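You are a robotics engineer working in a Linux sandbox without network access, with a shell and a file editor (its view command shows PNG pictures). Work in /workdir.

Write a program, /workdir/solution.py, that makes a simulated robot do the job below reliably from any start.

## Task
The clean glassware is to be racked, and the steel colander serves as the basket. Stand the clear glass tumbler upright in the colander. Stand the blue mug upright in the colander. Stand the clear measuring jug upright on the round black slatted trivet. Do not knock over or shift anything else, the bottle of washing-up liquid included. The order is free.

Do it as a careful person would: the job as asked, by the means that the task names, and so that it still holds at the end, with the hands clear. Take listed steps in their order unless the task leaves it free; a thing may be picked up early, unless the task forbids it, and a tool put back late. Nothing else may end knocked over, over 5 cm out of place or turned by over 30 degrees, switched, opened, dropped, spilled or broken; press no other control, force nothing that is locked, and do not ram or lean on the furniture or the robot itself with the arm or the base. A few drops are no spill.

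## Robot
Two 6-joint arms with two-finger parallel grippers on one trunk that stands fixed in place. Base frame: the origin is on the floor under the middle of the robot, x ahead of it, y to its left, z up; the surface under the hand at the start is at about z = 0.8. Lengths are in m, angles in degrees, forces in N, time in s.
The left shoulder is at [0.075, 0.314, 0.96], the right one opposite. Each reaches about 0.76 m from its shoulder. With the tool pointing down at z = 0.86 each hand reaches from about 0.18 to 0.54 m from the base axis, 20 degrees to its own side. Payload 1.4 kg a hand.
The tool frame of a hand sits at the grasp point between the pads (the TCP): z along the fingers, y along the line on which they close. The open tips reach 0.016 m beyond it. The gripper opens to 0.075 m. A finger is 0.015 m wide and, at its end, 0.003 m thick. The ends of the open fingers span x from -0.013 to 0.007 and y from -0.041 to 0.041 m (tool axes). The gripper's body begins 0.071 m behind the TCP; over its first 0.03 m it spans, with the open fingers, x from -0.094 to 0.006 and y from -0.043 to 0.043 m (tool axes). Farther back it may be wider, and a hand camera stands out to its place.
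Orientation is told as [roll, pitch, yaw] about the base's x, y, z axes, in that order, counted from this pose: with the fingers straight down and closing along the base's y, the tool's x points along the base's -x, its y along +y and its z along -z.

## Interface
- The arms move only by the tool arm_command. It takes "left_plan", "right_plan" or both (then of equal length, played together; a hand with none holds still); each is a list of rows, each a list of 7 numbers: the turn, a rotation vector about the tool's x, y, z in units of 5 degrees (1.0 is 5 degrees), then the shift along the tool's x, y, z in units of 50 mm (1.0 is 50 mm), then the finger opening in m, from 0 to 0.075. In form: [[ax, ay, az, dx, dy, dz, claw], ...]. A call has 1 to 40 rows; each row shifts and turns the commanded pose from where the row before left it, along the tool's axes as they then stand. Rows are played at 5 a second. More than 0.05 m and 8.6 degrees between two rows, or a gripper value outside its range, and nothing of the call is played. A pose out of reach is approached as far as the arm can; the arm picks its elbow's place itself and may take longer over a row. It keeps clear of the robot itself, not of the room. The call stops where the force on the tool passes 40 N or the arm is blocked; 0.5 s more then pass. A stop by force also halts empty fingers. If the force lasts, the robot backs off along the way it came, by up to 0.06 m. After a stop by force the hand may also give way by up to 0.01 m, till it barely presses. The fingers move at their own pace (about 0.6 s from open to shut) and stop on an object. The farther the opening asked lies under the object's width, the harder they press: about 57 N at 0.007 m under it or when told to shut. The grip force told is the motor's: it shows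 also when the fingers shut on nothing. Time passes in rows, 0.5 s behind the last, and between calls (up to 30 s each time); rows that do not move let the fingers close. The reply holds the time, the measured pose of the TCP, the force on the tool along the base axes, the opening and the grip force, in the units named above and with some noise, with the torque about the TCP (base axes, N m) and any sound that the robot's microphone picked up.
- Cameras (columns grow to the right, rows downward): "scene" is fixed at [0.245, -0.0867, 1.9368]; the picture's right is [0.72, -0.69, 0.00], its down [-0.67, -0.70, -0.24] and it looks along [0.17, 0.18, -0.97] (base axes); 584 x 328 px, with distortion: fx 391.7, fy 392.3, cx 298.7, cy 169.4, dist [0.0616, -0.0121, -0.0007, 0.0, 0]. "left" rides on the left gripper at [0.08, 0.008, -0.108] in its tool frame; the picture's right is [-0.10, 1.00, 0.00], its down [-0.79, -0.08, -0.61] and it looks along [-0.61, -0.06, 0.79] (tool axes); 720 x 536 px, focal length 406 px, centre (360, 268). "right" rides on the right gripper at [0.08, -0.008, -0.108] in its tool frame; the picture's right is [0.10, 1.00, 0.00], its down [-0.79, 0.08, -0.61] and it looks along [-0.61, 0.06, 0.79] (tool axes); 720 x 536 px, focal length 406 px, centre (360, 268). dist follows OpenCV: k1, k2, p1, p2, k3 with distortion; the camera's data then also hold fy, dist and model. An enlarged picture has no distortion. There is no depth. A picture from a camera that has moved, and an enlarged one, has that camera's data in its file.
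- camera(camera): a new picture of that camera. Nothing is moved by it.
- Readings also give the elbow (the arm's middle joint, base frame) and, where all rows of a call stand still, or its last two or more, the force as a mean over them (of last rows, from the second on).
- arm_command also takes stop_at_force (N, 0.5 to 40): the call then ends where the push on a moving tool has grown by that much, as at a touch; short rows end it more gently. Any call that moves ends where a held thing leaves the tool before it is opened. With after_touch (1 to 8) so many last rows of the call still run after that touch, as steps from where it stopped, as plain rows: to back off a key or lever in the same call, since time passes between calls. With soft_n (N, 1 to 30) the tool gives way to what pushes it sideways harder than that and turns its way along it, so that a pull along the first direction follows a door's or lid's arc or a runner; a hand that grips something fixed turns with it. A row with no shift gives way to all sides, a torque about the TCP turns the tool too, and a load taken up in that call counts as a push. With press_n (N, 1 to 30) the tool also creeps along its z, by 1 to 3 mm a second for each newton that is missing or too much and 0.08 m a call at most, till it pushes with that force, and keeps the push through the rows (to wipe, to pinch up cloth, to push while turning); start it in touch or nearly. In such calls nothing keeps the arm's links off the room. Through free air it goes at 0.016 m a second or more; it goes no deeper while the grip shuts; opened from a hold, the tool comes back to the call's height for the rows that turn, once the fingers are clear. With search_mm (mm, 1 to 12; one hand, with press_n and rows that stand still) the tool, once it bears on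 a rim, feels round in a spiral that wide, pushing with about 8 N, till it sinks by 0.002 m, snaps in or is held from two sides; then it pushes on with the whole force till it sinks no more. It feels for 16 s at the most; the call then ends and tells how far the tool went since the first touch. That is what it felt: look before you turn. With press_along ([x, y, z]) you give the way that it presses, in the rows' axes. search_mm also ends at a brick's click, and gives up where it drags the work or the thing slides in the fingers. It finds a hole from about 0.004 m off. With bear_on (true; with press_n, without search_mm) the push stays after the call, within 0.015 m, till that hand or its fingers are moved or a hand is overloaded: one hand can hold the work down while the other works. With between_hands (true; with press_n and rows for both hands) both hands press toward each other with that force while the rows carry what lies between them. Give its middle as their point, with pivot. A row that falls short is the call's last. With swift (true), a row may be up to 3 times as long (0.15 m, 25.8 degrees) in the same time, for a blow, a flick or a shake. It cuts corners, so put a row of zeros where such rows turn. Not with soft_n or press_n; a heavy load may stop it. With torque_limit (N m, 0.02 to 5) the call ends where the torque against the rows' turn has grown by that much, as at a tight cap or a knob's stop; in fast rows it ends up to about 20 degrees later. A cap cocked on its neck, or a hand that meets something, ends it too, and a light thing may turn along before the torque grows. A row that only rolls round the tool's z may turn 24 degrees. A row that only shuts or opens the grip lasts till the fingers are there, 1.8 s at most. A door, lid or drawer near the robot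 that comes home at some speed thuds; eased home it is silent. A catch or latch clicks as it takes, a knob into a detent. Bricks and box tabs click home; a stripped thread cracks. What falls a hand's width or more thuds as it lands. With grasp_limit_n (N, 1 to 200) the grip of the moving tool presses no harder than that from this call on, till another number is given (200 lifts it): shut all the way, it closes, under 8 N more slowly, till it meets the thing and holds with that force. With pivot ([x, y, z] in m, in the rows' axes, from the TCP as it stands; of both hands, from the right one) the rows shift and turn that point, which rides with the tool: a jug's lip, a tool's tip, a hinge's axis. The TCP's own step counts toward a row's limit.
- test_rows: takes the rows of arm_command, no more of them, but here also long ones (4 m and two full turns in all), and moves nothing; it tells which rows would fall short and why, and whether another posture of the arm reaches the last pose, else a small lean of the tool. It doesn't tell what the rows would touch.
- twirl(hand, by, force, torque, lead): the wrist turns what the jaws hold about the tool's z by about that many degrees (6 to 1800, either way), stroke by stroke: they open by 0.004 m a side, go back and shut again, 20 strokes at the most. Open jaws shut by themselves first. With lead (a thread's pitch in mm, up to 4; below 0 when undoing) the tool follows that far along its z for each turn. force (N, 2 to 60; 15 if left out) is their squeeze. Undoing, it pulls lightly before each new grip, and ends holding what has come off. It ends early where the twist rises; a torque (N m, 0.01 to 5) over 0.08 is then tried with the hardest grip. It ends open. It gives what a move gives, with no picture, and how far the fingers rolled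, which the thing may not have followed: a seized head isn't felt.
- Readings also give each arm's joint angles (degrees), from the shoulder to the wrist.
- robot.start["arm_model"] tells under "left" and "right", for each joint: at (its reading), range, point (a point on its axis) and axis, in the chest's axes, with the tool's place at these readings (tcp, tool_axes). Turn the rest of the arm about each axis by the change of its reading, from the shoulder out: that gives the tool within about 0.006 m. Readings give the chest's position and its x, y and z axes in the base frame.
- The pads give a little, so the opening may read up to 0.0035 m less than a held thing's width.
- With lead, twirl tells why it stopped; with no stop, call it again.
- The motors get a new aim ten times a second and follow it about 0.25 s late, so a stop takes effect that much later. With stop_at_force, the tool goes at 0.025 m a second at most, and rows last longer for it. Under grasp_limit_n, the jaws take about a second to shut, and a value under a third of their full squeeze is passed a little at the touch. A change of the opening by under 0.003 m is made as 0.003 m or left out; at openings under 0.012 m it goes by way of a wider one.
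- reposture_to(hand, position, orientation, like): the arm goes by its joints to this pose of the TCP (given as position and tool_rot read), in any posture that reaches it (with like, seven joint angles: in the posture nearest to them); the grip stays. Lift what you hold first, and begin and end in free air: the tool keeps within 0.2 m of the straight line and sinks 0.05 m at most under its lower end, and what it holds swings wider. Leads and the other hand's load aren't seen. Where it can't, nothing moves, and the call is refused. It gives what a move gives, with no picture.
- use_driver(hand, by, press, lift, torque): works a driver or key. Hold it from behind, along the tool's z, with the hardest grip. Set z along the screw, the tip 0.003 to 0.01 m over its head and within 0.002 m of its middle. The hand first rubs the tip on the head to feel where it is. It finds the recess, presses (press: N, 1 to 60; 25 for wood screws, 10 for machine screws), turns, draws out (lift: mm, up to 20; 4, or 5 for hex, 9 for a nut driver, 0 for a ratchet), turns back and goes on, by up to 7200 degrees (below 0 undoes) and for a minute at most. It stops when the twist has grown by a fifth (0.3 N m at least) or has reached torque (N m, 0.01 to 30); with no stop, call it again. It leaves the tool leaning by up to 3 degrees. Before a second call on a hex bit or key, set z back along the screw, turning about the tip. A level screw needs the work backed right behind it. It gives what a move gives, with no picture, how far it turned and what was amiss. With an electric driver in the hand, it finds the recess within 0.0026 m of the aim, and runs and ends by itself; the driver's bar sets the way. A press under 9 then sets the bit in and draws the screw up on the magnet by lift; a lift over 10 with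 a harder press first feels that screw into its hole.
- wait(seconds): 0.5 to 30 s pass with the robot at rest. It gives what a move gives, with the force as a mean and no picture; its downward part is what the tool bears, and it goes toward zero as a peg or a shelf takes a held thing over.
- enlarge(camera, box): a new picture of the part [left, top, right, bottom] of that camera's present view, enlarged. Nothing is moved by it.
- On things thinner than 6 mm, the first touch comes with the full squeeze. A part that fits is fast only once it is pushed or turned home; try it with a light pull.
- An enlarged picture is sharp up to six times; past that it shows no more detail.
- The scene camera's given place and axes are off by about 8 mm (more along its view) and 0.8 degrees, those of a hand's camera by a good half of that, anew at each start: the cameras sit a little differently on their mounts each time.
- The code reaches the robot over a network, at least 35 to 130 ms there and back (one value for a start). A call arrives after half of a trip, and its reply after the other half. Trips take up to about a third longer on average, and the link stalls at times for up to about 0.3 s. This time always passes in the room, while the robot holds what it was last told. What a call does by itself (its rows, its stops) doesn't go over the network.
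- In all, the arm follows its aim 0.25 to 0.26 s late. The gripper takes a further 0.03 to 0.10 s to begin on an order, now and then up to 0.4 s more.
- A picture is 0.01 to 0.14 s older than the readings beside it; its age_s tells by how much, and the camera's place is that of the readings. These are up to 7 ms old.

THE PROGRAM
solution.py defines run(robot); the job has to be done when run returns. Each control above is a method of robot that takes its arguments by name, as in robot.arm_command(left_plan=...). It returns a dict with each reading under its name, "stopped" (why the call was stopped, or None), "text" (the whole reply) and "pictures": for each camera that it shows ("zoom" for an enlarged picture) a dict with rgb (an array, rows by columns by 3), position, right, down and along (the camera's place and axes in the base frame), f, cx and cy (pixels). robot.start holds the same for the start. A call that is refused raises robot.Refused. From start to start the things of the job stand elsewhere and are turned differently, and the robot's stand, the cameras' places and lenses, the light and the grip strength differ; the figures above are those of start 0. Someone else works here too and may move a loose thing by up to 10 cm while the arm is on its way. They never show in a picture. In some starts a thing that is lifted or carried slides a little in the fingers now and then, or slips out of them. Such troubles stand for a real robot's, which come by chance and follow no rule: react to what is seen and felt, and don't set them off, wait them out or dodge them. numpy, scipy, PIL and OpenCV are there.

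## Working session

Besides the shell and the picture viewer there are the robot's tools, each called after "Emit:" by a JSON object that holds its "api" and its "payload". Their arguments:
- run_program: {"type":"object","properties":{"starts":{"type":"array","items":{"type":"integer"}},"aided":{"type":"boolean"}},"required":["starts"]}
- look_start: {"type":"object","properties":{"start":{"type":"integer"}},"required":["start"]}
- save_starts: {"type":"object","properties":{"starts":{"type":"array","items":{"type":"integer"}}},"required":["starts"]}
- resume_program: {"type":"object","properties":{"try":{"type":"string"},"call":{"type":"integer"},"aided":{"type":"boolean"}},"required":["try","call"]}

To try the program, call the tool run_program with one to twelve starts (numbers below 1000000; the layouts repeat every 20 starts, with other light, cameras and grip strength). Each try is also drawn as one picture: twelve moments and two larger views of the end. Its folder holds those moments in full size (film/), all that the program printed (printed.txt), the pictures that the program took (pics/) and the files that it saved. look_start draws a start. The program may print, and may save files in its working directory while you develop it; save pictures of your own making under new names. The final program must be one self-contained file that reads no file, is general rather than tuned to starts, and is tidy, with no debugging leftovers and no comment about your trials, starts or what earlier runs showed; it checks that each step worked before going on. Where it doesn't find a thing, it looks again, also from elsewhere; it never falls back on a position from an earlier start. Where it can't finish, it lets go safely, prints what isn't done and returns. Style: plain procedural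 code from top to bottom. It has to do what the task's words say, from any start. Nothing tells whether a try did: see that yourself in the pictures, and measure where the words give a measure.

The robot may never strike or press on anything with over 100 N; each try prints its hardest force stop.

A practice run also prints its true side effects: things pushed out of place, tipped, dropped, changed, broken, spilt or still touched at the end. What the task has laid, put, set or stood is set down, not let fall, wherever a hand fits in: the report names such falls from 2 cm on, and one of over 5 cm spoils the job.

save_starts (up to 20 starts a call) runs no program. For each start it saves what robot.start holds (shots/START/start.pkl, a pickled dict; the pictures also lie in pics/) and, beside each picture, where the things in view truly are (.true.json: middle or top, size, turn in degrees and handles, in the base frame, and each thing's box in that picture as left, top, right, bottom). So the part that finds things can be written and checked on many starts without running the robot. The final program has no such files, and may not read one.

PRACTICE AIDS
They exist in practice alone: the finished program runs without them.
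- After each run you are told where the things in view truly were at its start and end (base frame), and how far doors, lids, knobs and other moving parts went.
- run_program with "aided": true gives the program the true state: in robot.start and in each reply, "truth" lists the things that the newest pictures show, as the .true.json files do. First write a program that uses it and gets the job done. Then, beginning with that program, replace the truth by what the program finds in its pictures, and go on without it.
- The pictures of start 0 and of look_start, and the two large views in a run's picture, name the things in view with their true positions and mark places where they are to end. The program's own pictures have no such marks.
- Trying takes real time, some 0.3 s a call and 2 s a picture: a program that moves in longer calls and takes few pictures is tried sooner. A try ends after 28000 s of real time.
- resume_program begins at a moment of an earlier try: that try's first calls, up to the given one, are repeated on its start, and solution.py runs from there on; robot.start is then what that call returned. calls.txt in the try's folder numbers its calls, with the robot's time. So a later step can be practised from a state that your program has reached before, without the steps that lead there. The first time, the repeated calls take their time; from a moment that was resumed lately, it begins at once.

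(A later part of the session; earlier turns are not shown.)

View /workdir/runs/025_start108/film.png

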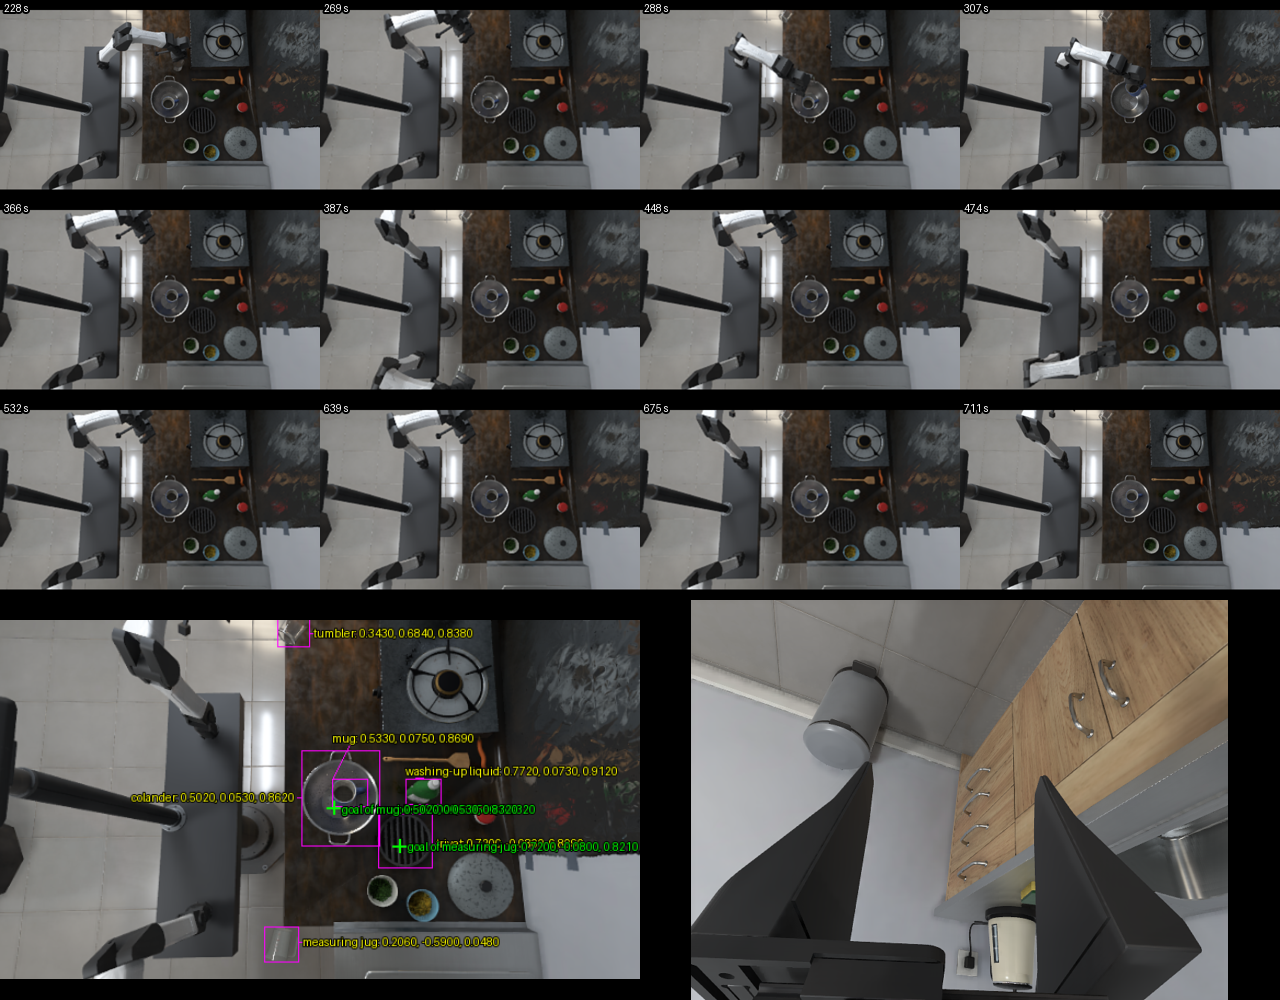

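```bash
cd /workdir; cat build.sh; wc -l src/*.py; cat src/a_head.py src/b_see.py
```

```text
#!/bin/sh
cd /workdir; cat src/[a-e]_*.py > solution.py
[ "$1" = dev ] && cat dev/wrap.py >> solution.py
python3 -c "import ast;ast.parse(open('/workdir/solution.py').read())"
  136 src/a_head.py
  155 src/b_see.py
  145 src/c_arm.py
  209 src/d_find.py
  415 src/e_job.py
 1060 total
"""Stand the measuring jug on the trivet, and the mug and the tumbler in the colander.

Things are found by matching their known outlines to the edges in a picture: first in the
scene camera, then from close by in a hand camera. A thing's place is the middle of its rim.
Lengths are in metres and angles in degrees.
"""
from functools import partial
from itertools import product

import cv2
import numpy as np
from scipy.spatial.transform import Rotation

UP = np.array([0.0, 0.0, 1.0])
COUNTER = 0.8

# The things: radius of the rim, height, and radius with the handles.
RADIUS = {"colander": 0.117, "trivet": 0.09, "mug": 0.038, "jug": 0.059, "tumbler": 0.039}
HEIGHT = {"colander": 0.125, "trivet": 0.018, "mug": 0.095, "jug": 0.145, "tumbler": 0.092}
GIRTH = {"colander": 0.15, "trivet": 0.09, "mug": 0.077, "jug": 0.101, "tumbler": 0.04}
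FOOT_RADIUS = {"mug": 0.0365, "jug": 0.05, "tumbler": 0.035}
# The colander's inside: its depth, and its radius at some heights from the rim.
COLANDER_DEPTH = 0.103
BOWL = (-COLANDER_DEPTH, -0.05, 0.0), (0.055, 0.095, 0.108)
# How well its outline must match for a thing to count as seen.
LEAST_SCORE = {"colander": 0.55, "trivet": 0.55, "mug": 0.7, "jug": 0.42, "tumbler": 0.48}
LEAST_CHANGE_SCORE = 0.42
# Where each thing belongs, and about how high over the counter its foot stands there.
HOME = {"jug": "trivet", "mug": "colander", "tumbler": "colander"}
RAISED = {"jug": 0.018, "mug": 0.022, "tumbler": 0.052}

# The arms: foot of the first joint, link lengths, and the tool's axes with the fingers down.
MOUNT = {"left": np.array([0.06, 0.3, 0.96]), "right": np.array([0.06, -0.3, 0.96])}
TRUNK_FRONT, TRUNK_TOP = 0.195, 0.885
SHOULDER, UPPER_ARM, FOREARM, WRIST = 0.02, 0.264, 0.2522, 0.074
FOREARM_BEND, WRIST_TO_TCP = 13.75, np.array([0.044, 0.0, 0.1663])
LEANS = np.array(sorted(np.arange(-50, 90, 0.5), key=abs))
FINGERS_DOWN = np.diag([-1.0, 1.0, -1.0])
# A finger is a flat wedge with one edge along the tool's z: its angle, and its point if it were sharp.
WEDGE, WEDGE_POINT = 45, np.array([0.007, 0.0, 0.028])
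# Balls (tool x, y, z, radius) that stand for the fingers, the gripper's body, the wrist and the camera.
HAND_BALLS = np.array([[0, 0.022, 0.008, 0.008], [0, -0.022, 0.008, 0.008],
                       [-0.012, 0.03, -0.025, 0.016], [-0.012, -0.03, -0.025, 0.016],
                       [-0.012, 0.03, -0.06, 0.021], [-0.012, -0.03, -0.06, 0.021],
                       [-0.075, 0.03, -0.065, 0.021], [-0.075, -0.03, -0.065, 0.021],
                       [-0.044, 0, -0.115, 0.032], [-0.044, 0, -0.17, 0.045],
                       [0.04, 0, -0.117, 0.012], [0.085, 0, -0.116, 0.02]])

TRAVEL_HEIGHT = 1.07
# The fingers go into a vessel till they are this wide at its rim.
PINCH_SPAN = {"jug": 0.055, "mug": 0.046, "tumbler": 0.048}
# Squeeze in N: gentle on a wall, and all there is on the jug's handle, where the weight has leverage.
WALL_SQUEEZE = {"jug": 22, "mug": 14, "tumbler": 14}
HANDLE_SQUEEZE = 200
# The openings that go with a hold on each part; the bar is the handle's, taken across its thin side.
WIDTHS = {"wall": (0.002, 0.017), "handle": (0.014, 0.03), "bar": (0.004, 0.024)}
UPRIGHT = 12
TRIES = 7


class Setback(Exception):
    """A step did not work as planned."""


# ---------------------------------------------------------------- geometry

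def unit(angle):
    return np.array([np.cos(np.radians(angle)), np.sin(np.radians(angle)), 0.0])


def bearing(vector):
    return np.degrees(np.arctan2(vector[1], vector[0]))


def wrap(angle):
    return (angle + 180) % 360 - 180


def at_height(point, z):
    return np.array([point[0], point[1], z])


def apart(a, b):
    """Level distance between points."""
    return np.linalg.norm((a - b)[..., :2], axis=-1)


def turn(vector):
    return Rotation.from_rotvec(vector, degrees=True).as_matrix()


def slant(axis):
    return np.degrees(np.arccos(np.clip(axis[2], -1, 1)))


def tipped_to(axis):
    """The shortest turn from straight up to the axis."""
    return turn(slant(axis) * unit(bearing(axis) + 90))


def frame_of(thing):
    """A thing's own axes: z out of its mouth, x toward its handle."""
    return tipped_to(thing["axis"]) @ turn(thing["yaw"] * UP)


def thing_at(place, frame):
    return {"place": place, "axis": frame[:, 2], "yaw": bearing(tipped_to(frame[:, 2]).T @ frame[:, 0])}


def middle(name, thing):
    return thing["place"] - HEIGHT[name] / 2 * thing["axis"]


def top(name, thing):
    return thing["place"][2] + RADIUS[name] * np.hypot(*thing["axis"][:2])


def swung(thing, rotation, pivot):
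    """A thing turned about a point."""
    return {**thing, **thing_at(pivot + rotation @ (thing["place"] - pivot), rotation @ frame_of(thing))}


def upended(name, thing):
    """A vessel with its mouth where its foot was."""
    return swung(thing, turn(180 * frame_of(thing)[:, 0]), middle(name, thing))


def tool_axes(angles):
    return Rotation.from_euler("xyz", angles, degrees=True).as_matrix() @ FINGERS_DOWN


def facing(heading, tilt):
    """Tool axes with the fingers swung out from straight down toward the heading."""
    return tool_axes([0, -tilt, heading])


# ---------------------------------------------------------------- pictures

def project(view, points):
    """Pixel places of points in a picture without distortion."""
    ray = (points - view["position"]) @ np.array([view["right"], view["down"], view["along"]]).T
    return view["f"] * ray[..., :2] / np.maximum(ray[..., 2:], 0.01) + [view["cx"], view["cy"]]


def with_edges(picture):
    """Add each pixel's edge direction (angle doubled), scaled so that faint edges count too."""
    image = cv2.GaussianBlur(np.sqrt(picture["rgb"].astype(np.float32) + 4), (0, 0), 0.8)
    gx, gy = cv2.Sobel(image, -1, 1, 0), cv2.Sobel(image, -1, 0, 1)
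    strength = np.sqrt((gx * gx + gy * gy).sum(2) + 1e-6)
    level = cv2.GaussianBlur(strength, (0, 0), 3) + 1.5 * np.median(strength)
    edges = np.dstack([(gy * gy - gx * gx).sum(2), -2 * (gx * gy).sum(2)])
    return dict(picture, edges=edges / (strength * level)[..., None])


def changes(view, earlier):
    """A picture with only those edges that aren't among its camera's earlier ones, all about as strong."""
    now, before = view["edges"], cv2.GaussianBlur(earlier, (0, 0), 0.7)
    strength = np.linalg.norm(now, axis=2, keepdims=True) + 1e-6
    old = (now * before).sum(2, keepdims=True) / strength ** 2
    return dict(view, edges=1.15 * now / np.maximum(strength, 0.75) * np.clip(1.25 - 1.5 * old, 0, 1), blurred={})


def stitch(tiles, size):
    """Join enlarged parts of one camera's view; the first tile is the top left one."""
    whole = dict(tiles[0], rgb=np.zeros((size[1], size[0], 3), np.uint8),
                 edges=np.zeros((size[1], size[0], 2), np.float32))
    for tile in tiles:
        scale = whole["f"] / tile["f"]
        shift = [whole[key] - 0.5 - scale * (tile[key] - 0.5) for key in ("cx", "cy")]
        for key in ("rgb", "edges"):
            cv2.warpAffine(tile[key], np.column_stack([scale * np.eye(2), shift]), size, whole[key],
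                           borderMode=cv2.BORDER_TRANSPARENT)
    return whole


def ring(radius, z=0.0, count=48, span=180):
    return np.array([radius * unit(a) + z * UP for a in np.linspace(-span, span, count + 1)])


def outline(name, eye=None):
    """A thing's edges as short strokes in its own axes: its rings, and more if the eye's place is given."""
    radius, foot = RADIUS[name], 0.004 - HEIGHT[name]
    lines = [ring(radius)]
    if name == "colander":
        lines += [ring(0.1105, 0, 20)]
    elif name == "trivet":
        lines += [ring(0.081, 0, 30)]
    elif name != "mug":
        lines += [ring(FOOT_RADIUS[name], foot, 22)]
    if eye is not None and name in FOOT_RADIUS and np.hypot(*eye[:2]) > max(1.3 * radius, 0.5 * abs(eye[2])):
        half = np.degrees(np.arccos(radius / np.hypot(*eye[:2])))
        for flank in (unit(bearing(eye) - half), unit(bearing(eye) + half)):
            lines += [np.linspace(radius * flank, FOOT_RADIUS[name] * flank + foot * UP, 15) + 0.0004 * flank]
        if name == "mug":  # it hides the far half of an end that faces away
            to_eye = turn(bearing(eye) * UP).T
            lines += [ring(FOOT_RADIUS[name], foot, 14, half) @ to_eye]
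            if eye[2] < 0:
                lines[0] = ring(radius, 0, 24, half) @ to_eye
            if eye[2] < -HEIGHT[name]:
                lines[-1] = ring(0.033, -HEIGHT[name], 38)
    if eye is not None and name == "tumbler":
        lines += [0.932 * line for line in lines]
    if eye is not None and name == "jug":
        lines[0] = ring(radius, 0, 40, 135)
        for side in (-1, 1):
            spout = np.linspace([-0.0417, side * 0.0417, 0], [-0.0695, side * 0.008, 0], 8)
            strap = np.linspace([0.06, side * 0.0108, -0.012], [0.088, side * 0.0108, -0.012], 9)
            bar = np.linspace([0.096, side * 0.0105, -0.025], [0.093, side * 0.0095, -0.1], 7)
            lines += [spout, strap, bar]
    return np.concatenate([np.stack([line[:-1], line[1:]], 1) for line in lines])


def outline_from(view, name, thing):
    return outline(name, frame_of(thing).T @ (view["position"] - thing["place"]))


def softened(view, place, length):
    """The picture's edges, blurred by the given length at that place."""
    pixels = max(round(4 * length * view["f"] / np.linalg.norm(place - view["position"])) / 4, 0.5)
    blurred = view.setdefault("blurred", {})
    if pixels not in blurred:
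        blurred[pixels] = cv2.GaussianBlur(view["edges"], (0, 0), pixels)
    return blurred[pixels]


def support(view, edges, strokes, places, axes=np.eye(3)):
    """How well the edges run along an outline, for each of many poses of it."""
    lens = np.array([view["right"], view["down"], view["along"]])
    offsets = ((places - view["position"]) @ lens.T).astype(np.float32)[..., None]
    ends = [(lens @ axes @ strokes[:, end].T).astype(np.float32) + offsets for end in (0, 1)]
    first, last = [view["f"] * ray[:, :2] / np.maximum(ray[:, 2:], 0.01) for ray in ends]
    middle, (dx, dy) = (first + last - 1) / 2, (last - first).swapaxes(0, 1)
    seen = cv2.remap(edges, middle[:, 0] + view["cx"], middle[:, 1] + view["cy"], cv2.INTER_LINEAR)
    along = seen[..., 0] * (dx * dx - dy * dy) + seen[..., 1] * 2 * dx * dy
    return (along / (dx * dx + dy * dy + 1e-9)).mean(1)


def likely_poses(view, strokes, guess, spread, count, step=0.004):
    """The best separate matches of an outline on a grid that spreads out from a guess."""
    axes = [m + step * np.arange(-int(s / step), int(s / step) + 1) for m, s in zip(guess["place"], spread)]
    places = np.stack(np.meshgrid(*axes), -1).reshape(-1, 3)
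    edges, frame = softened(view, guess["place"], step / 2), frame_of(guess)
    scores = np.concatenate([support(view, edges, strokes, places[i:i + 500], frame)
                             for i in range(0, len(places), 500)])
    best = []
    for _ in range(count):
        best.append(dict(guess, place=places[scores.argmax()], score=scores.max()))
        scores[apart(places, best[-1]["place"]) < 0.015] = -np.inf
    return best


def refine(view, strokes, thing, rise, lean):
    """Fit an outline closely; rise and lean say how free its height and its tilt are."""
    chance, frame = np.random.default_rng(0), frame_of(thing)
    mean = np.array([*thing["place"], 0, 0, 0])
    variance = np.diag(np.square([0.003, 0.003, rise, lean, lean, 3]))
    for blur in (0.002, 0.0012, 0.0008, 0.0005):
        edges = softened(view, thing["place"], blur)
        for _ in range(4):
            poses = chance.multivariate_normal(mean, variance, 300, check_valid="ignore")
            scores = support(view, edges, strokes, poses[:, :3], frame @ turn(poses[:, 3:]))
            best = poses[np.argsort(-scores)[:40]]
            variance = (best - mean).T @ (best - mean) / len(best)
            mean = best.mean(0)
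    return dict(thing_at(mean[:3], frame @ turn(mean[3:])), score=scores.max())


def best_of(fits, count):
    return sorted(fits, key=lambda fit: -fit["score"])[:count]


def match(view, name, guesses, spread, lean):
    """The best fit of a thing within the spread about any of the guesses."""
    rough = [pose for guess in guesses for pose in likely_poses(view, outline_from(view, name, guess), guess, spread, 3)]
    fits = [refine(view, outline_from(view, name, pose), pose, min(spread[2], 0.003), lean) for pose in best_of(rough, 3)]
    return best_of(fits, 1)[0]


def colours(view, points):
    """The colours at rows of points, with the picture's colour cast taken out."""
    sample = view["rgb"][::8, ::8].reshape(-1, 3) + 6.0
    cast = np.median(sample / sample.mean(1, keepdims=True), 0)
    pixels = (project(view, points) - 0.5).astype(np.float32)
    return np.moveaxis((cv2.remap(view["rgb"], pixels, None, cv2.INTER_LINEAR) + 6.0) / cast, -1, 0)


def is_blue(view, points):
    red, green, blue = colours(view, points)
    return (blue > 1.2 * red) & (blue > 1.22 * green)
```

```bash
cd /workdir; cat src/c_arm.py
```

```text
# ---------------------------------------------------------------- moving an arm

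def outward(arm, place):
    return bearing(place - MOUNT[arm["hand"]])


def wrist_angles(arm, place, axes):
    """How far the fingers are swung inward, swung aside and rolled at a pose."""
    base = outward(arm, place - axes @ WRIST_TO_TCP)
    return Rotation.from_matrix(turn(-base * UP) @ axes @ FINGERS_DOWN).as_euler("YXZ", degrees=True)


def joints(arm, place, axes):
    """The elbow's bend and the wrist's nod, for one orientation or several at one place."""
    wrist, along = place - axes @ WRIST_TO_TCP - MOUNT[arm["hand"]], axes[..., 2]
    radius = np.hypot(wrist[..., 0], wrist[..., 1])
    pitch = np.arctan2((along * wrist)[..., :2].sum(-1) / radius, along[..., 2]) % (2 * np.pi)
    ahead, high = radius - SHOULDER - WRIST * np.sin(pitch), wrist[..., 2] - WRIST * np.cos(pitch)
    stretch = (ahead ** 2 + high ** 2 - UPPER_ARM ** 2 - FOREARM ** 2) / (2 * UPPER_ARM * FOREARM)
    elbow = np.arccos(np.clip(stretch, -1, 1))
    shoulder = np.arctan2(ahead, high) - np.arctan2(FOREARM * np.sin(elbow), UPPER_ARM + FOREARM * np.cos(elbow))
    return np.degrees([elbow, pitch - shoulder - elbow])


def lean_into_reach(arm, place, angles):
    """The least swing of the fingers, outward or inward, that brings a place into reach, and the tool's axes then."""
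    axes = Rotation.from_euler("YXZ", angles - LEANS[:, None] * [1, 0, 0], degrees=True).as_matrix() @ FINGERS_DOWN
    aside = np.degrees(np.arcsin(np.clip(axes[0, 1] @ WRIST_TO_TCP / apart(place, MOUNT[arm["hand"]]), -1, 1)))
    axes = turn((outward(arm, place) - aside) * UP) @ axes
    elbow, nod = joints(arm, place, axes)
    camera_room = np.linalg.norm(place + axes @ HAND_BALLS[-1, :3] - MOUNT[arm["hand"]], axis=1)
    good = np.flatnonzero((elbow > 18) & (elbow < 159) & (abs(nod - FOREARM_BEND) < 85) & (camera_room > 0.1))
    if not len(good) or abs(angles[1]) > 84 or abs(angles[2]) > 116:
        return np.inf, None
    return abs(LEANS[good[0]]), axes[good[0]]


def clearance(pose, obstacles):
    """How near the hand comes to the counter, to the robot's trunk or to any of the things."""
    balls = pose[0] + HAND_BALLS[:, :3] @ pose[1].T
    gaps = np.minimum(balls[:, 2] - COUNTER, np.maximum(balls[:, 0] - TRUNK_FRONT, balls[:, 2] - TRUNK_TOP))
    for name, thing in obstacles.items():
        off, above = apart(balls, middle(name, thing)), balls[:, 2] - top(name, thing)
        beside = off - (GIRTH[name] if slant(thing["axis"]) < 45 else max(GIRTH[name], 0.65 * HEIGHT[name]))
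        if name == "colander":
            beside = np.maximum(beside, np.interp(above, *BOWL) - off)
        gaps = np.minimum(gaps, np.maximum(beside, above))
    return (gaps - HAND_BALLS[:, 3]).min()


def awkwardness(arm, pose, obstacles):
    """A cost for a hand pose that is twisted, hard to reach or close to other things."""
    angles = wrist_angles(arm, *pose)
    twist = max(abs(angles[2]), 1.4 * abs(angles[1]))
    lean = lean_into_reach(arm, pose[0], angles)[0]
    return twist + 10 * max(0, twist - 100) + 8 * lean + 4000 * max(0, 0.025 - clearance(pose, obstacles))


def take_readings(arm, reply):
    hand = arm["hand"]
    arm["place"] = np.array(reply[hand + "_position"])
    arm["axes"] = tool_axes(reply[hand + "_tool_rot"])
    arm["width"] = reply[hand + "_width"]


def new_arm(robot, hand):
    """An arm's state. The skew turns true directions into those that its motors tell."""
    arm = {"hand": hand, "opening": 0.075, "skew": np.eye(3), "held": None}
    take_readings(arm, robot.start)
    arm["aim"] = arm["place"], arm["axes"]
    return arm


def true_axes(arm):
    return arm["skew"].T @ arm["axes"]


def polar(arm, place):
    """A place as bearing, distance and height from the arm's foot."""
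    return np.array([outward(arm, place), apart(place, MOUNT[arm["hand"]]), place[2]])


def rows_to(arm, place, axes, step):
    """Rows that take the arm's aim straight to a near pose; more of them where the elbow would whip."""
    start, frame = arm["aim"]
    spin = Rotation.from_matrix(frame.T @ axes).as_rotvec(degrees=True)
    bend = abs(joints(arm, place, axes) - joints(arm, start, frame))[0]
    count = int(max(np.linalg.norm(place - start) / 0.049, np.linalg.norm(spin) / 8.5, bend / (250 * step))) + 1
    shifts = [(frame @ turn(spin * i / count)).T @ (place - start) / count for i in range(count)]
    arm["aim"] = place, axes
    return [(spin / count / 5).tolist() + (shift / 0.05).tolist() + [arm["opening"]] for shift in shifts]


def go(robot, arm, way, step=0.04, opening=None, **options):
    """Move through the poses of the way, at most one step a row, leaning where the reach asks for it."""
    if opening is not None:
        arm["opening"] = opening
    hand, planned, rows = arm["hand"], dict(arm), []
    for goal, frame in way:
        start, angles = planned["aim"][0], wrist_angles(arm, *planned["aim"])
        spin = wrist_angles(arm, goal, arm["skew"] @ frame) - angles
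        length = max(np.linalg.norm(goal - start), 0.005 * np.linalg.norm(spin))
        for part in np.linspace(0, 1, int(length / step) + 2)[1:]:
            out, distance, height = (1 - part) * polar(arm, start) + part * polar(arm, goal)
            place = at_height(MOUNT[arm["hand"]] + distance * unit(out), height)
            axes = lean_into_reach(arm, place, angles + part * spin)[1]
            if axes is None:
                raise Setback("the way is out of reach")
            rows += rows_to(planned, place, axes, step)
    rows.append([0, 0, 0, 0, 0, 0, arm["opening"]])
    for i in range(0, len(rows), 40):
        reply = robot.arm_command(**{hand + "_plan": rows[i:i + 40]}, **options)
        take_readings(arm, reply)
        if reply["stopped"] or "out of reach" in reply["text"]:
            arm["aim"] = arm["place"], arm["axes"]
            if not reply["stopped"]:  # as after a stop, the next rows are to count from where the hand is
                robot.reposture_to(hand=hand, position=reply[hand + "_position"],
                                   orientation=reply[hand + "_tool_rot"], like=reply[hand + "_joint angles"])
            raise Setback(reply["stopped"] or "the arm fell short")
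    arm["aim"] = planned["aim"]


def made_up(arm, pose, most):
    """A pose that was just aimed at, overshot by as much as the soft arm lags behind it."""
    place, axes = pose
    lag = arm["skew"].T @ arm["aim"][1] @ true_axes(arm).T
    return place + np.clip(place - arm["place"], -most, most), lag @ axes


def travel(robot, arm, pose, step=0.04, opening=None):
    """Go up, across above everything on the counter, and down to a pose."""
    way = [(at_height(pose[0], TRAVEL_HEIGHT), pose[1]), pose]
    if arm["place"][2] < TRAVEL_HEIGHT - 0.03:
        way.insert(0, (at_height(arm["place"], TRAVEL_HEIGHT - 0.02), true_axes(arm)))
    go(robot, arm, way, step, opening)


def park(robot, arm):
    """Take the hand to its own side, clear of the counter and of the scene camera's view."""
    heading = 70 if arm["hand"] == "left" else -70
    place = at_height(MOUNT[arm["hand"]] + 0.27 * unit(heading), TRAVEL_HEIGHT)
    if np.linalg.norm(arm["place"] - place) > 0.03:
        travel(robot, arm, (place, facing(heading, 15)))
```

```bash
cd /workdir; cat src/d_find.py
```

```text
# ---------------------------------------------------------------- finding the things

def enlarged(robot, box):
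    return with_edges(robot.enlarge(camera="scene", box=[int(edge) for edge in box])["pictures"]["zoom"])


def hand_view(robot, arm):
    return with_edges(robot.camera(camera=arm["hand"])["pictures"][arm["hand"]])


def view_from_above(robot, arm, place):
    out = outward(arm, place)
    travel(robot, arm, (at_height(place - 0.1 * unit(out), 1.025), facing(out, 20)), opening=0.075)
    return hand_view(robot, arm)


def is_home(name, things):
    """Whether a vessel is at its trivet or colander, upright or not."""
    if name not in things or HOME[name] not in things:
        return False
    return apart(middle(name, things[name]), things[HOME[name]]["place"]) < (0.04 if name == "jug" else 0.09)


def could_be(view, name, thing, things):
    """Tell a thing from other round ones by where it is and by its colours: none is green or yellow."""
    place = middle(name, thing)
    if min(apart(place, mount) for mount in MOUNT.values()) > (0.88 if name in ("jug", "trivet") else 0.7):
        return False
    for other in things.keys() - {name, HOME.get(name)}:
        if apart(place, middle(other, things[other])) < RADIUS[other] + 0.02:
            return False
    centre = thing["place"] if slant(thing["axis"]) < 45 else place
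    red, green, blue = colours(view, centre + [ring(RADIUS[name] * part) for part in np.linspace(0.15, 0.85, 6)])
    if np.mean((green > 0.75 * red) & (green > 1.6 * blue)) > 0.2:
        return False
    return name != "mug" or is_blue(view, centre + [ring(radius) for radius in np.arange(0.036, 0.073, 0.003)]).mean() > 0.035


def is_lookalike(first, name, thing):
    """Whether a match rests on something else, which the first survey showed at that place already."""
    if not first or name in first["things"] and apart(thing["place"], first["things"][name]["place"]) < 0.02:
        return False
    edges = softened(first, thing["place"], 0.0005)
    return support(first, edges, outline(name), thing["place"][None])[0] > 0.65 * thing["score"]


def with_handle(view, name, thing, rise, lean):
    """Add the way that the handle points."""
    yaws = np.arange(-180.0, 180, 3)
    frames = tipped_to(thing["axis"]) @ turn(yaws[:, None] * UP)
    if name == "mug":
        handle = np.array([[0.05, 0, -0.012], [0.057, 0, -0.012], [0.066, 0, -0.025], [0.07, 0, -0.025], [0.072, 0, -0.045]])
        blue = is_blue(view, thing["place"] + handle @ frames.swapaxes(1, 2)).sum(1)
        eye = (view["position"] - thing["place"]) / np.linalg.norm(view["position"] - thing["place"])
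        blue = blue * (0.5 + abs(frames[:, :, 1] @ eye))  # blue counts more where the body isn't behind it
        return dict(thing, yaw=yaws[sum(np.roll(blue, k) for k in range(-2, 3)).argmax()])
    if name == "jug":
        scores = support(view, softened(view, thing["place"], 0.001), outline(name, UP), thing["place"][None], frames)
        thing = dict(thing, yaw=yaws[scores.argmax()])
        return dict(refine(view, outline_from(view, name, thing), thing, rise, lean), score=thing["score"])
    return thing


def right_way_round(view, mug):
    """A lying mug, upended if need be: its mouth shows white, its underside dull."""
    frame, ray = frame_of(mug), view["position"] - middle("mug", mug)
    if abs(ray @ mug["axis"]) < HEIGHT["mug"] / 2 + 0.1 * np.linalg.norm(ray):
        return mug
    mouth_in_view = ray @ mug["axis"] > 0
    end = mug["place"] if mouth_in_view else upended("mug", mug)["place"]
    red, _, blue = colours(view, [centre + ring(0.02) @ frame.T for centre in (end, middle("mug", mug))])
    return mug if mouth_in_view == (np.median(red[0]) > 0.72 * np.median(blue[1])) else upended("mug", mug)


def find_standing(view, name, things, centre, spread, lean=0.0, first=None):
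    """Search a picture for an upright thing, on the counter or where it belongs. None if it isn't there."""
    strokes, fits, rise = outline(name), [], min(spread[2], 0.003)
    guess = {"place": at_height(centre, COUNTER + HEIGHT[name]), "axis": UP, "yaw": 0.0}
    for thing in likely_poses(view, strokes, guess, spread, 8):
        home = things.get(HOME.get(name))
        if home and not rise and apart(thing["place"], home["place"]) < RADIUS[HOME[name]]:
            ray = view["position"] - thing["place"]
            thing["place"] = thing["place"] + ray * RAISED[name] / ray[2]
        if could_be(view, name, thing, things):
            fits.append(refine(view, strokes, thing, rise, lean))
    fits = [fit for fit in fits if fit["score"] > LEAST_SCORE[name] and not is_lookalike(first, name, fit)]
    return with_handle(view, name, best_of(fits, 1)[0], rise, lean) if fits else None


def find_fallen(view, name, things, first):
    """Search what has changed in the scene for a vessel that lies on the counter, or leans or lies in the colander."""
    view = changes(view, first["edges"])
    for other in things.keys() & HOME.keys() - {name}:
        body = np.vstack([ring(RADIUS[other] + 0.004, z) for z in (0, -HEIGHT[other])]) @ frame_of(things[other]).T
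        cv2.fillConvexPoly(view["edges"], cv2.convexHull(project(view, things[other]["place"] + body).astype(np.int32)), 0)
    began = first["things"].get(name, {"place": np.zeros(3)})["place"]
    # On the counter it lies on its side, or is propped on its handle: tilt, and the handle's side.
    rests = {"tumbler": [(87, 0)], "mug": [(89, -27), (48, -90)], "jug": [(86, -27), (86, -153), (45, -90)]}[name]
    areas = [([0.47, began[1], COUNTER + unit(tip) @ [HEIGHT[name] / 2, FOOT_RADIUS[name], 0]], [0.29, 0.35, 0], tip, side)
             for tip, side in rests]
    if "colander" in things and name != "jug":
        areas += [(things["colander"]["place"] - 0.05 * UP, [0.06, 0.06, 0], tip, 0) for tip in range(10, 111, 10)]
    rough = []
    for (centre, spread, tip, side), way in product(areas, range(0, 360, 10)):
        upright = {"place": centre + HEIGHT[name] / 2 * UP, "axis": UP, "yaw": way + side}
        guess = swung(upright, turn(tip * unit(way)), centre)
        rough += likely_poses(view, outline_from(view, name, guess)[::2], guess, spread, 2, 0.005)
    rough = best_of([thing for thing in best_of(rough, 300) if could_be(view, name, thing, things)], 20)
    rough += [things[name]] if name in things else []
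    fits = [refine(view, outline_from(view, name, thing), thing, 0.0, 4.0) for thing in rough]
    fits = [fit for fit in best_of(fits, 1) if fit["score"] > LEAST_CHANGE_SCORE and slant(fit["axis"]) > UPRIGHT]
    if fits and name == "mug":
        return with_handle(view, name, right_way_round(view, fits[0]), 0.0, 2.0)
    return fits[0] if fits else None


def survey(robot, first):
    """All things that the scene camera shows; the first survey is kept, to tell later what has changed."""
    tiles = [enlarged(robot, [x, y, x + 200, y + 112]) for x in (0, 192, 384) for y in (0, 108, 216)]
    view, things = stitch(tiles, (1752, 984)), {}
    for name in RADIUS:
        thing = find_standing(view, name, things, [0.55, 0.1], [0.36, 0.64, 0], first=first)
        if thing:
            things[name] = dict(thing, surveyed=thing)
        usual = first.get("things", {}).get(name, {"score": 1.0})["score"]
        if first and name in HOME and (not thing or thing["score"] < 0.75 * usual):
            fallen = find_fallen(view, name, things, first)
            if fallen and (not thing or fallen["score"] > 0.55):
                things[name] = fallen
    if not first:
        first.update(view, things=dict(things))
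    return things


def scene_around(robot, place, reach):
    """An enlarged part of the scene camera's view."""
    scene = robot.camera(camera="scene")["pictures"]["scene"]
    half = reach * scene["f"] / np.linalg.norm(place - scene["position"])
    centre = np.clip(project(scene, place), half, np.array(scene["rgb"].shape[1::-1]) - half)
    return enlarged(robot, [*(centre - half), *(centre + half)])


def moved_by(robot, name, thing):
    """How far the scene camera now shows a thing from where it was surveyed."""
    if "surveyed" not in thing:
        return np.zeros(3)
    before = thing["surveyed"]
    now = match(scene_around(robot, before["place"], RADIUS[name] + 0.1), name, [before], [0.12, 0.12, 0], 0.0)
    return now["place"] - before["place"] if now["score"] > LEAST_SCORE[name] else np.zeros(3)


def sight(view, arm, name, guesses, spread):
    """A thing as a hand camera shows it near one of the guesses, with the arm's skew taken out."""
    skew, hand = arm["skew"], arm["place"]
    seen = match(view, name, [swung(guess, skew, hand) for guess in guesses], spread, 2.0)
    if name == "mug" and slant(seen["axis"]) > 60 and not arm["held"]:
        seen = right_way_round(view, seen)
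    return {**guesses[0], **swung(seen, skew.T, hand)}


def look_at(view, arm, name, thing, level=True, spread=(0.04, 0.04, 0.025)):
    """Sight a thing that must be there. If it stands level, learn from it how skew the hand is."""
    guesses = [thing]
    if not level:
        guesses += [swung(thing, turn(frame_of(thing) @ unit(way) * tip), middle(name, thing))
                    for tip, step in ((9, 60), (19, 30)) for way in range(0, 360, step)]
    if name == "tumbler" and slant(thing["axis"]) > 60:
        guesses += [upended(name, guess) for guess in guesses]
    if name == "jug" and not level:
        guesses += [swung(thing, turn(roll * thing["axis"]), thing["place"]) for roll in (-20, -10, 10, 20)]
    seen = sight(view, arm, name, guesses, spread)
    astray = np.linalg.norm(middle(name, seen) - middle(name, thing)) > 0.11
    if seen["score"] < LEAST_SCORE[name] or astray or level and slant(arm["skew"] @ seen["axis"]) > 12:
        raise Setback(f"the {name} isn't where it was seen before")
    if level:
        arm["skew"] = tipped_to(arm["skew"] @ seen["axis"])
        seen = dict(swung(seen, tipped_to(seen["axis"]).T, arm["place"]), axis=UP)
    return seen


def search_by_hand(robot, arms, name, things):
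    """Add a thing that the scene camera doesn't show, looking over the counter with the hand cameras."""
    for arm in arms:
        for distance, heading in ((0.4, 20), (0.4, -8), (0.4, -36), (0.6, -25), (0.55, 5)):
            centre = MOUNT[arm["hand"]] + distance * unit(heading if arm["hand"] == "left" else -heading)
            view = view_from_above(robot, arm, centre)
            thing = find_standing(view, name, things, centre, [0.18, 0.18, 0.02], 2.0)
            if thing and slant(thing["axis"]) < 10:
                arm["skew"] = tipped_to(thing["axis"])
                thing = sight(view, arm, name, [swung(thing, arm["skew"].T, arm["place"])], (0.01, 0.01, 0.01))
                if thing["score"] > LEAST_SCORE[name] and abs(thing["place"][2] - COUNTER - HEIGHT[name]) < 0.025:
                    things[name] = dict(thing, axis=UP)
                    break
        park(robot, arm)
        if name in things:
            return


def look_into_colander(robot, arm, things):
    """See the colander from close by, and how the vessels in it stand."""
    inside = [name for name in ("mug", "tumbler") if is_home(name, things)]
    before = things["colander"]
    view = view_from_above(robot, arm, before["place"])
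    things["colander"] = look_at(view, arm, "colander", before)
    for name in inside:
        expected = dict(things[name], place=things[name]["place"] + things["colander"]["place"] - before["place"])
        things[name] = look_at(view, arm, name, expected, False, (0.017, 0.017, 0.033))
```

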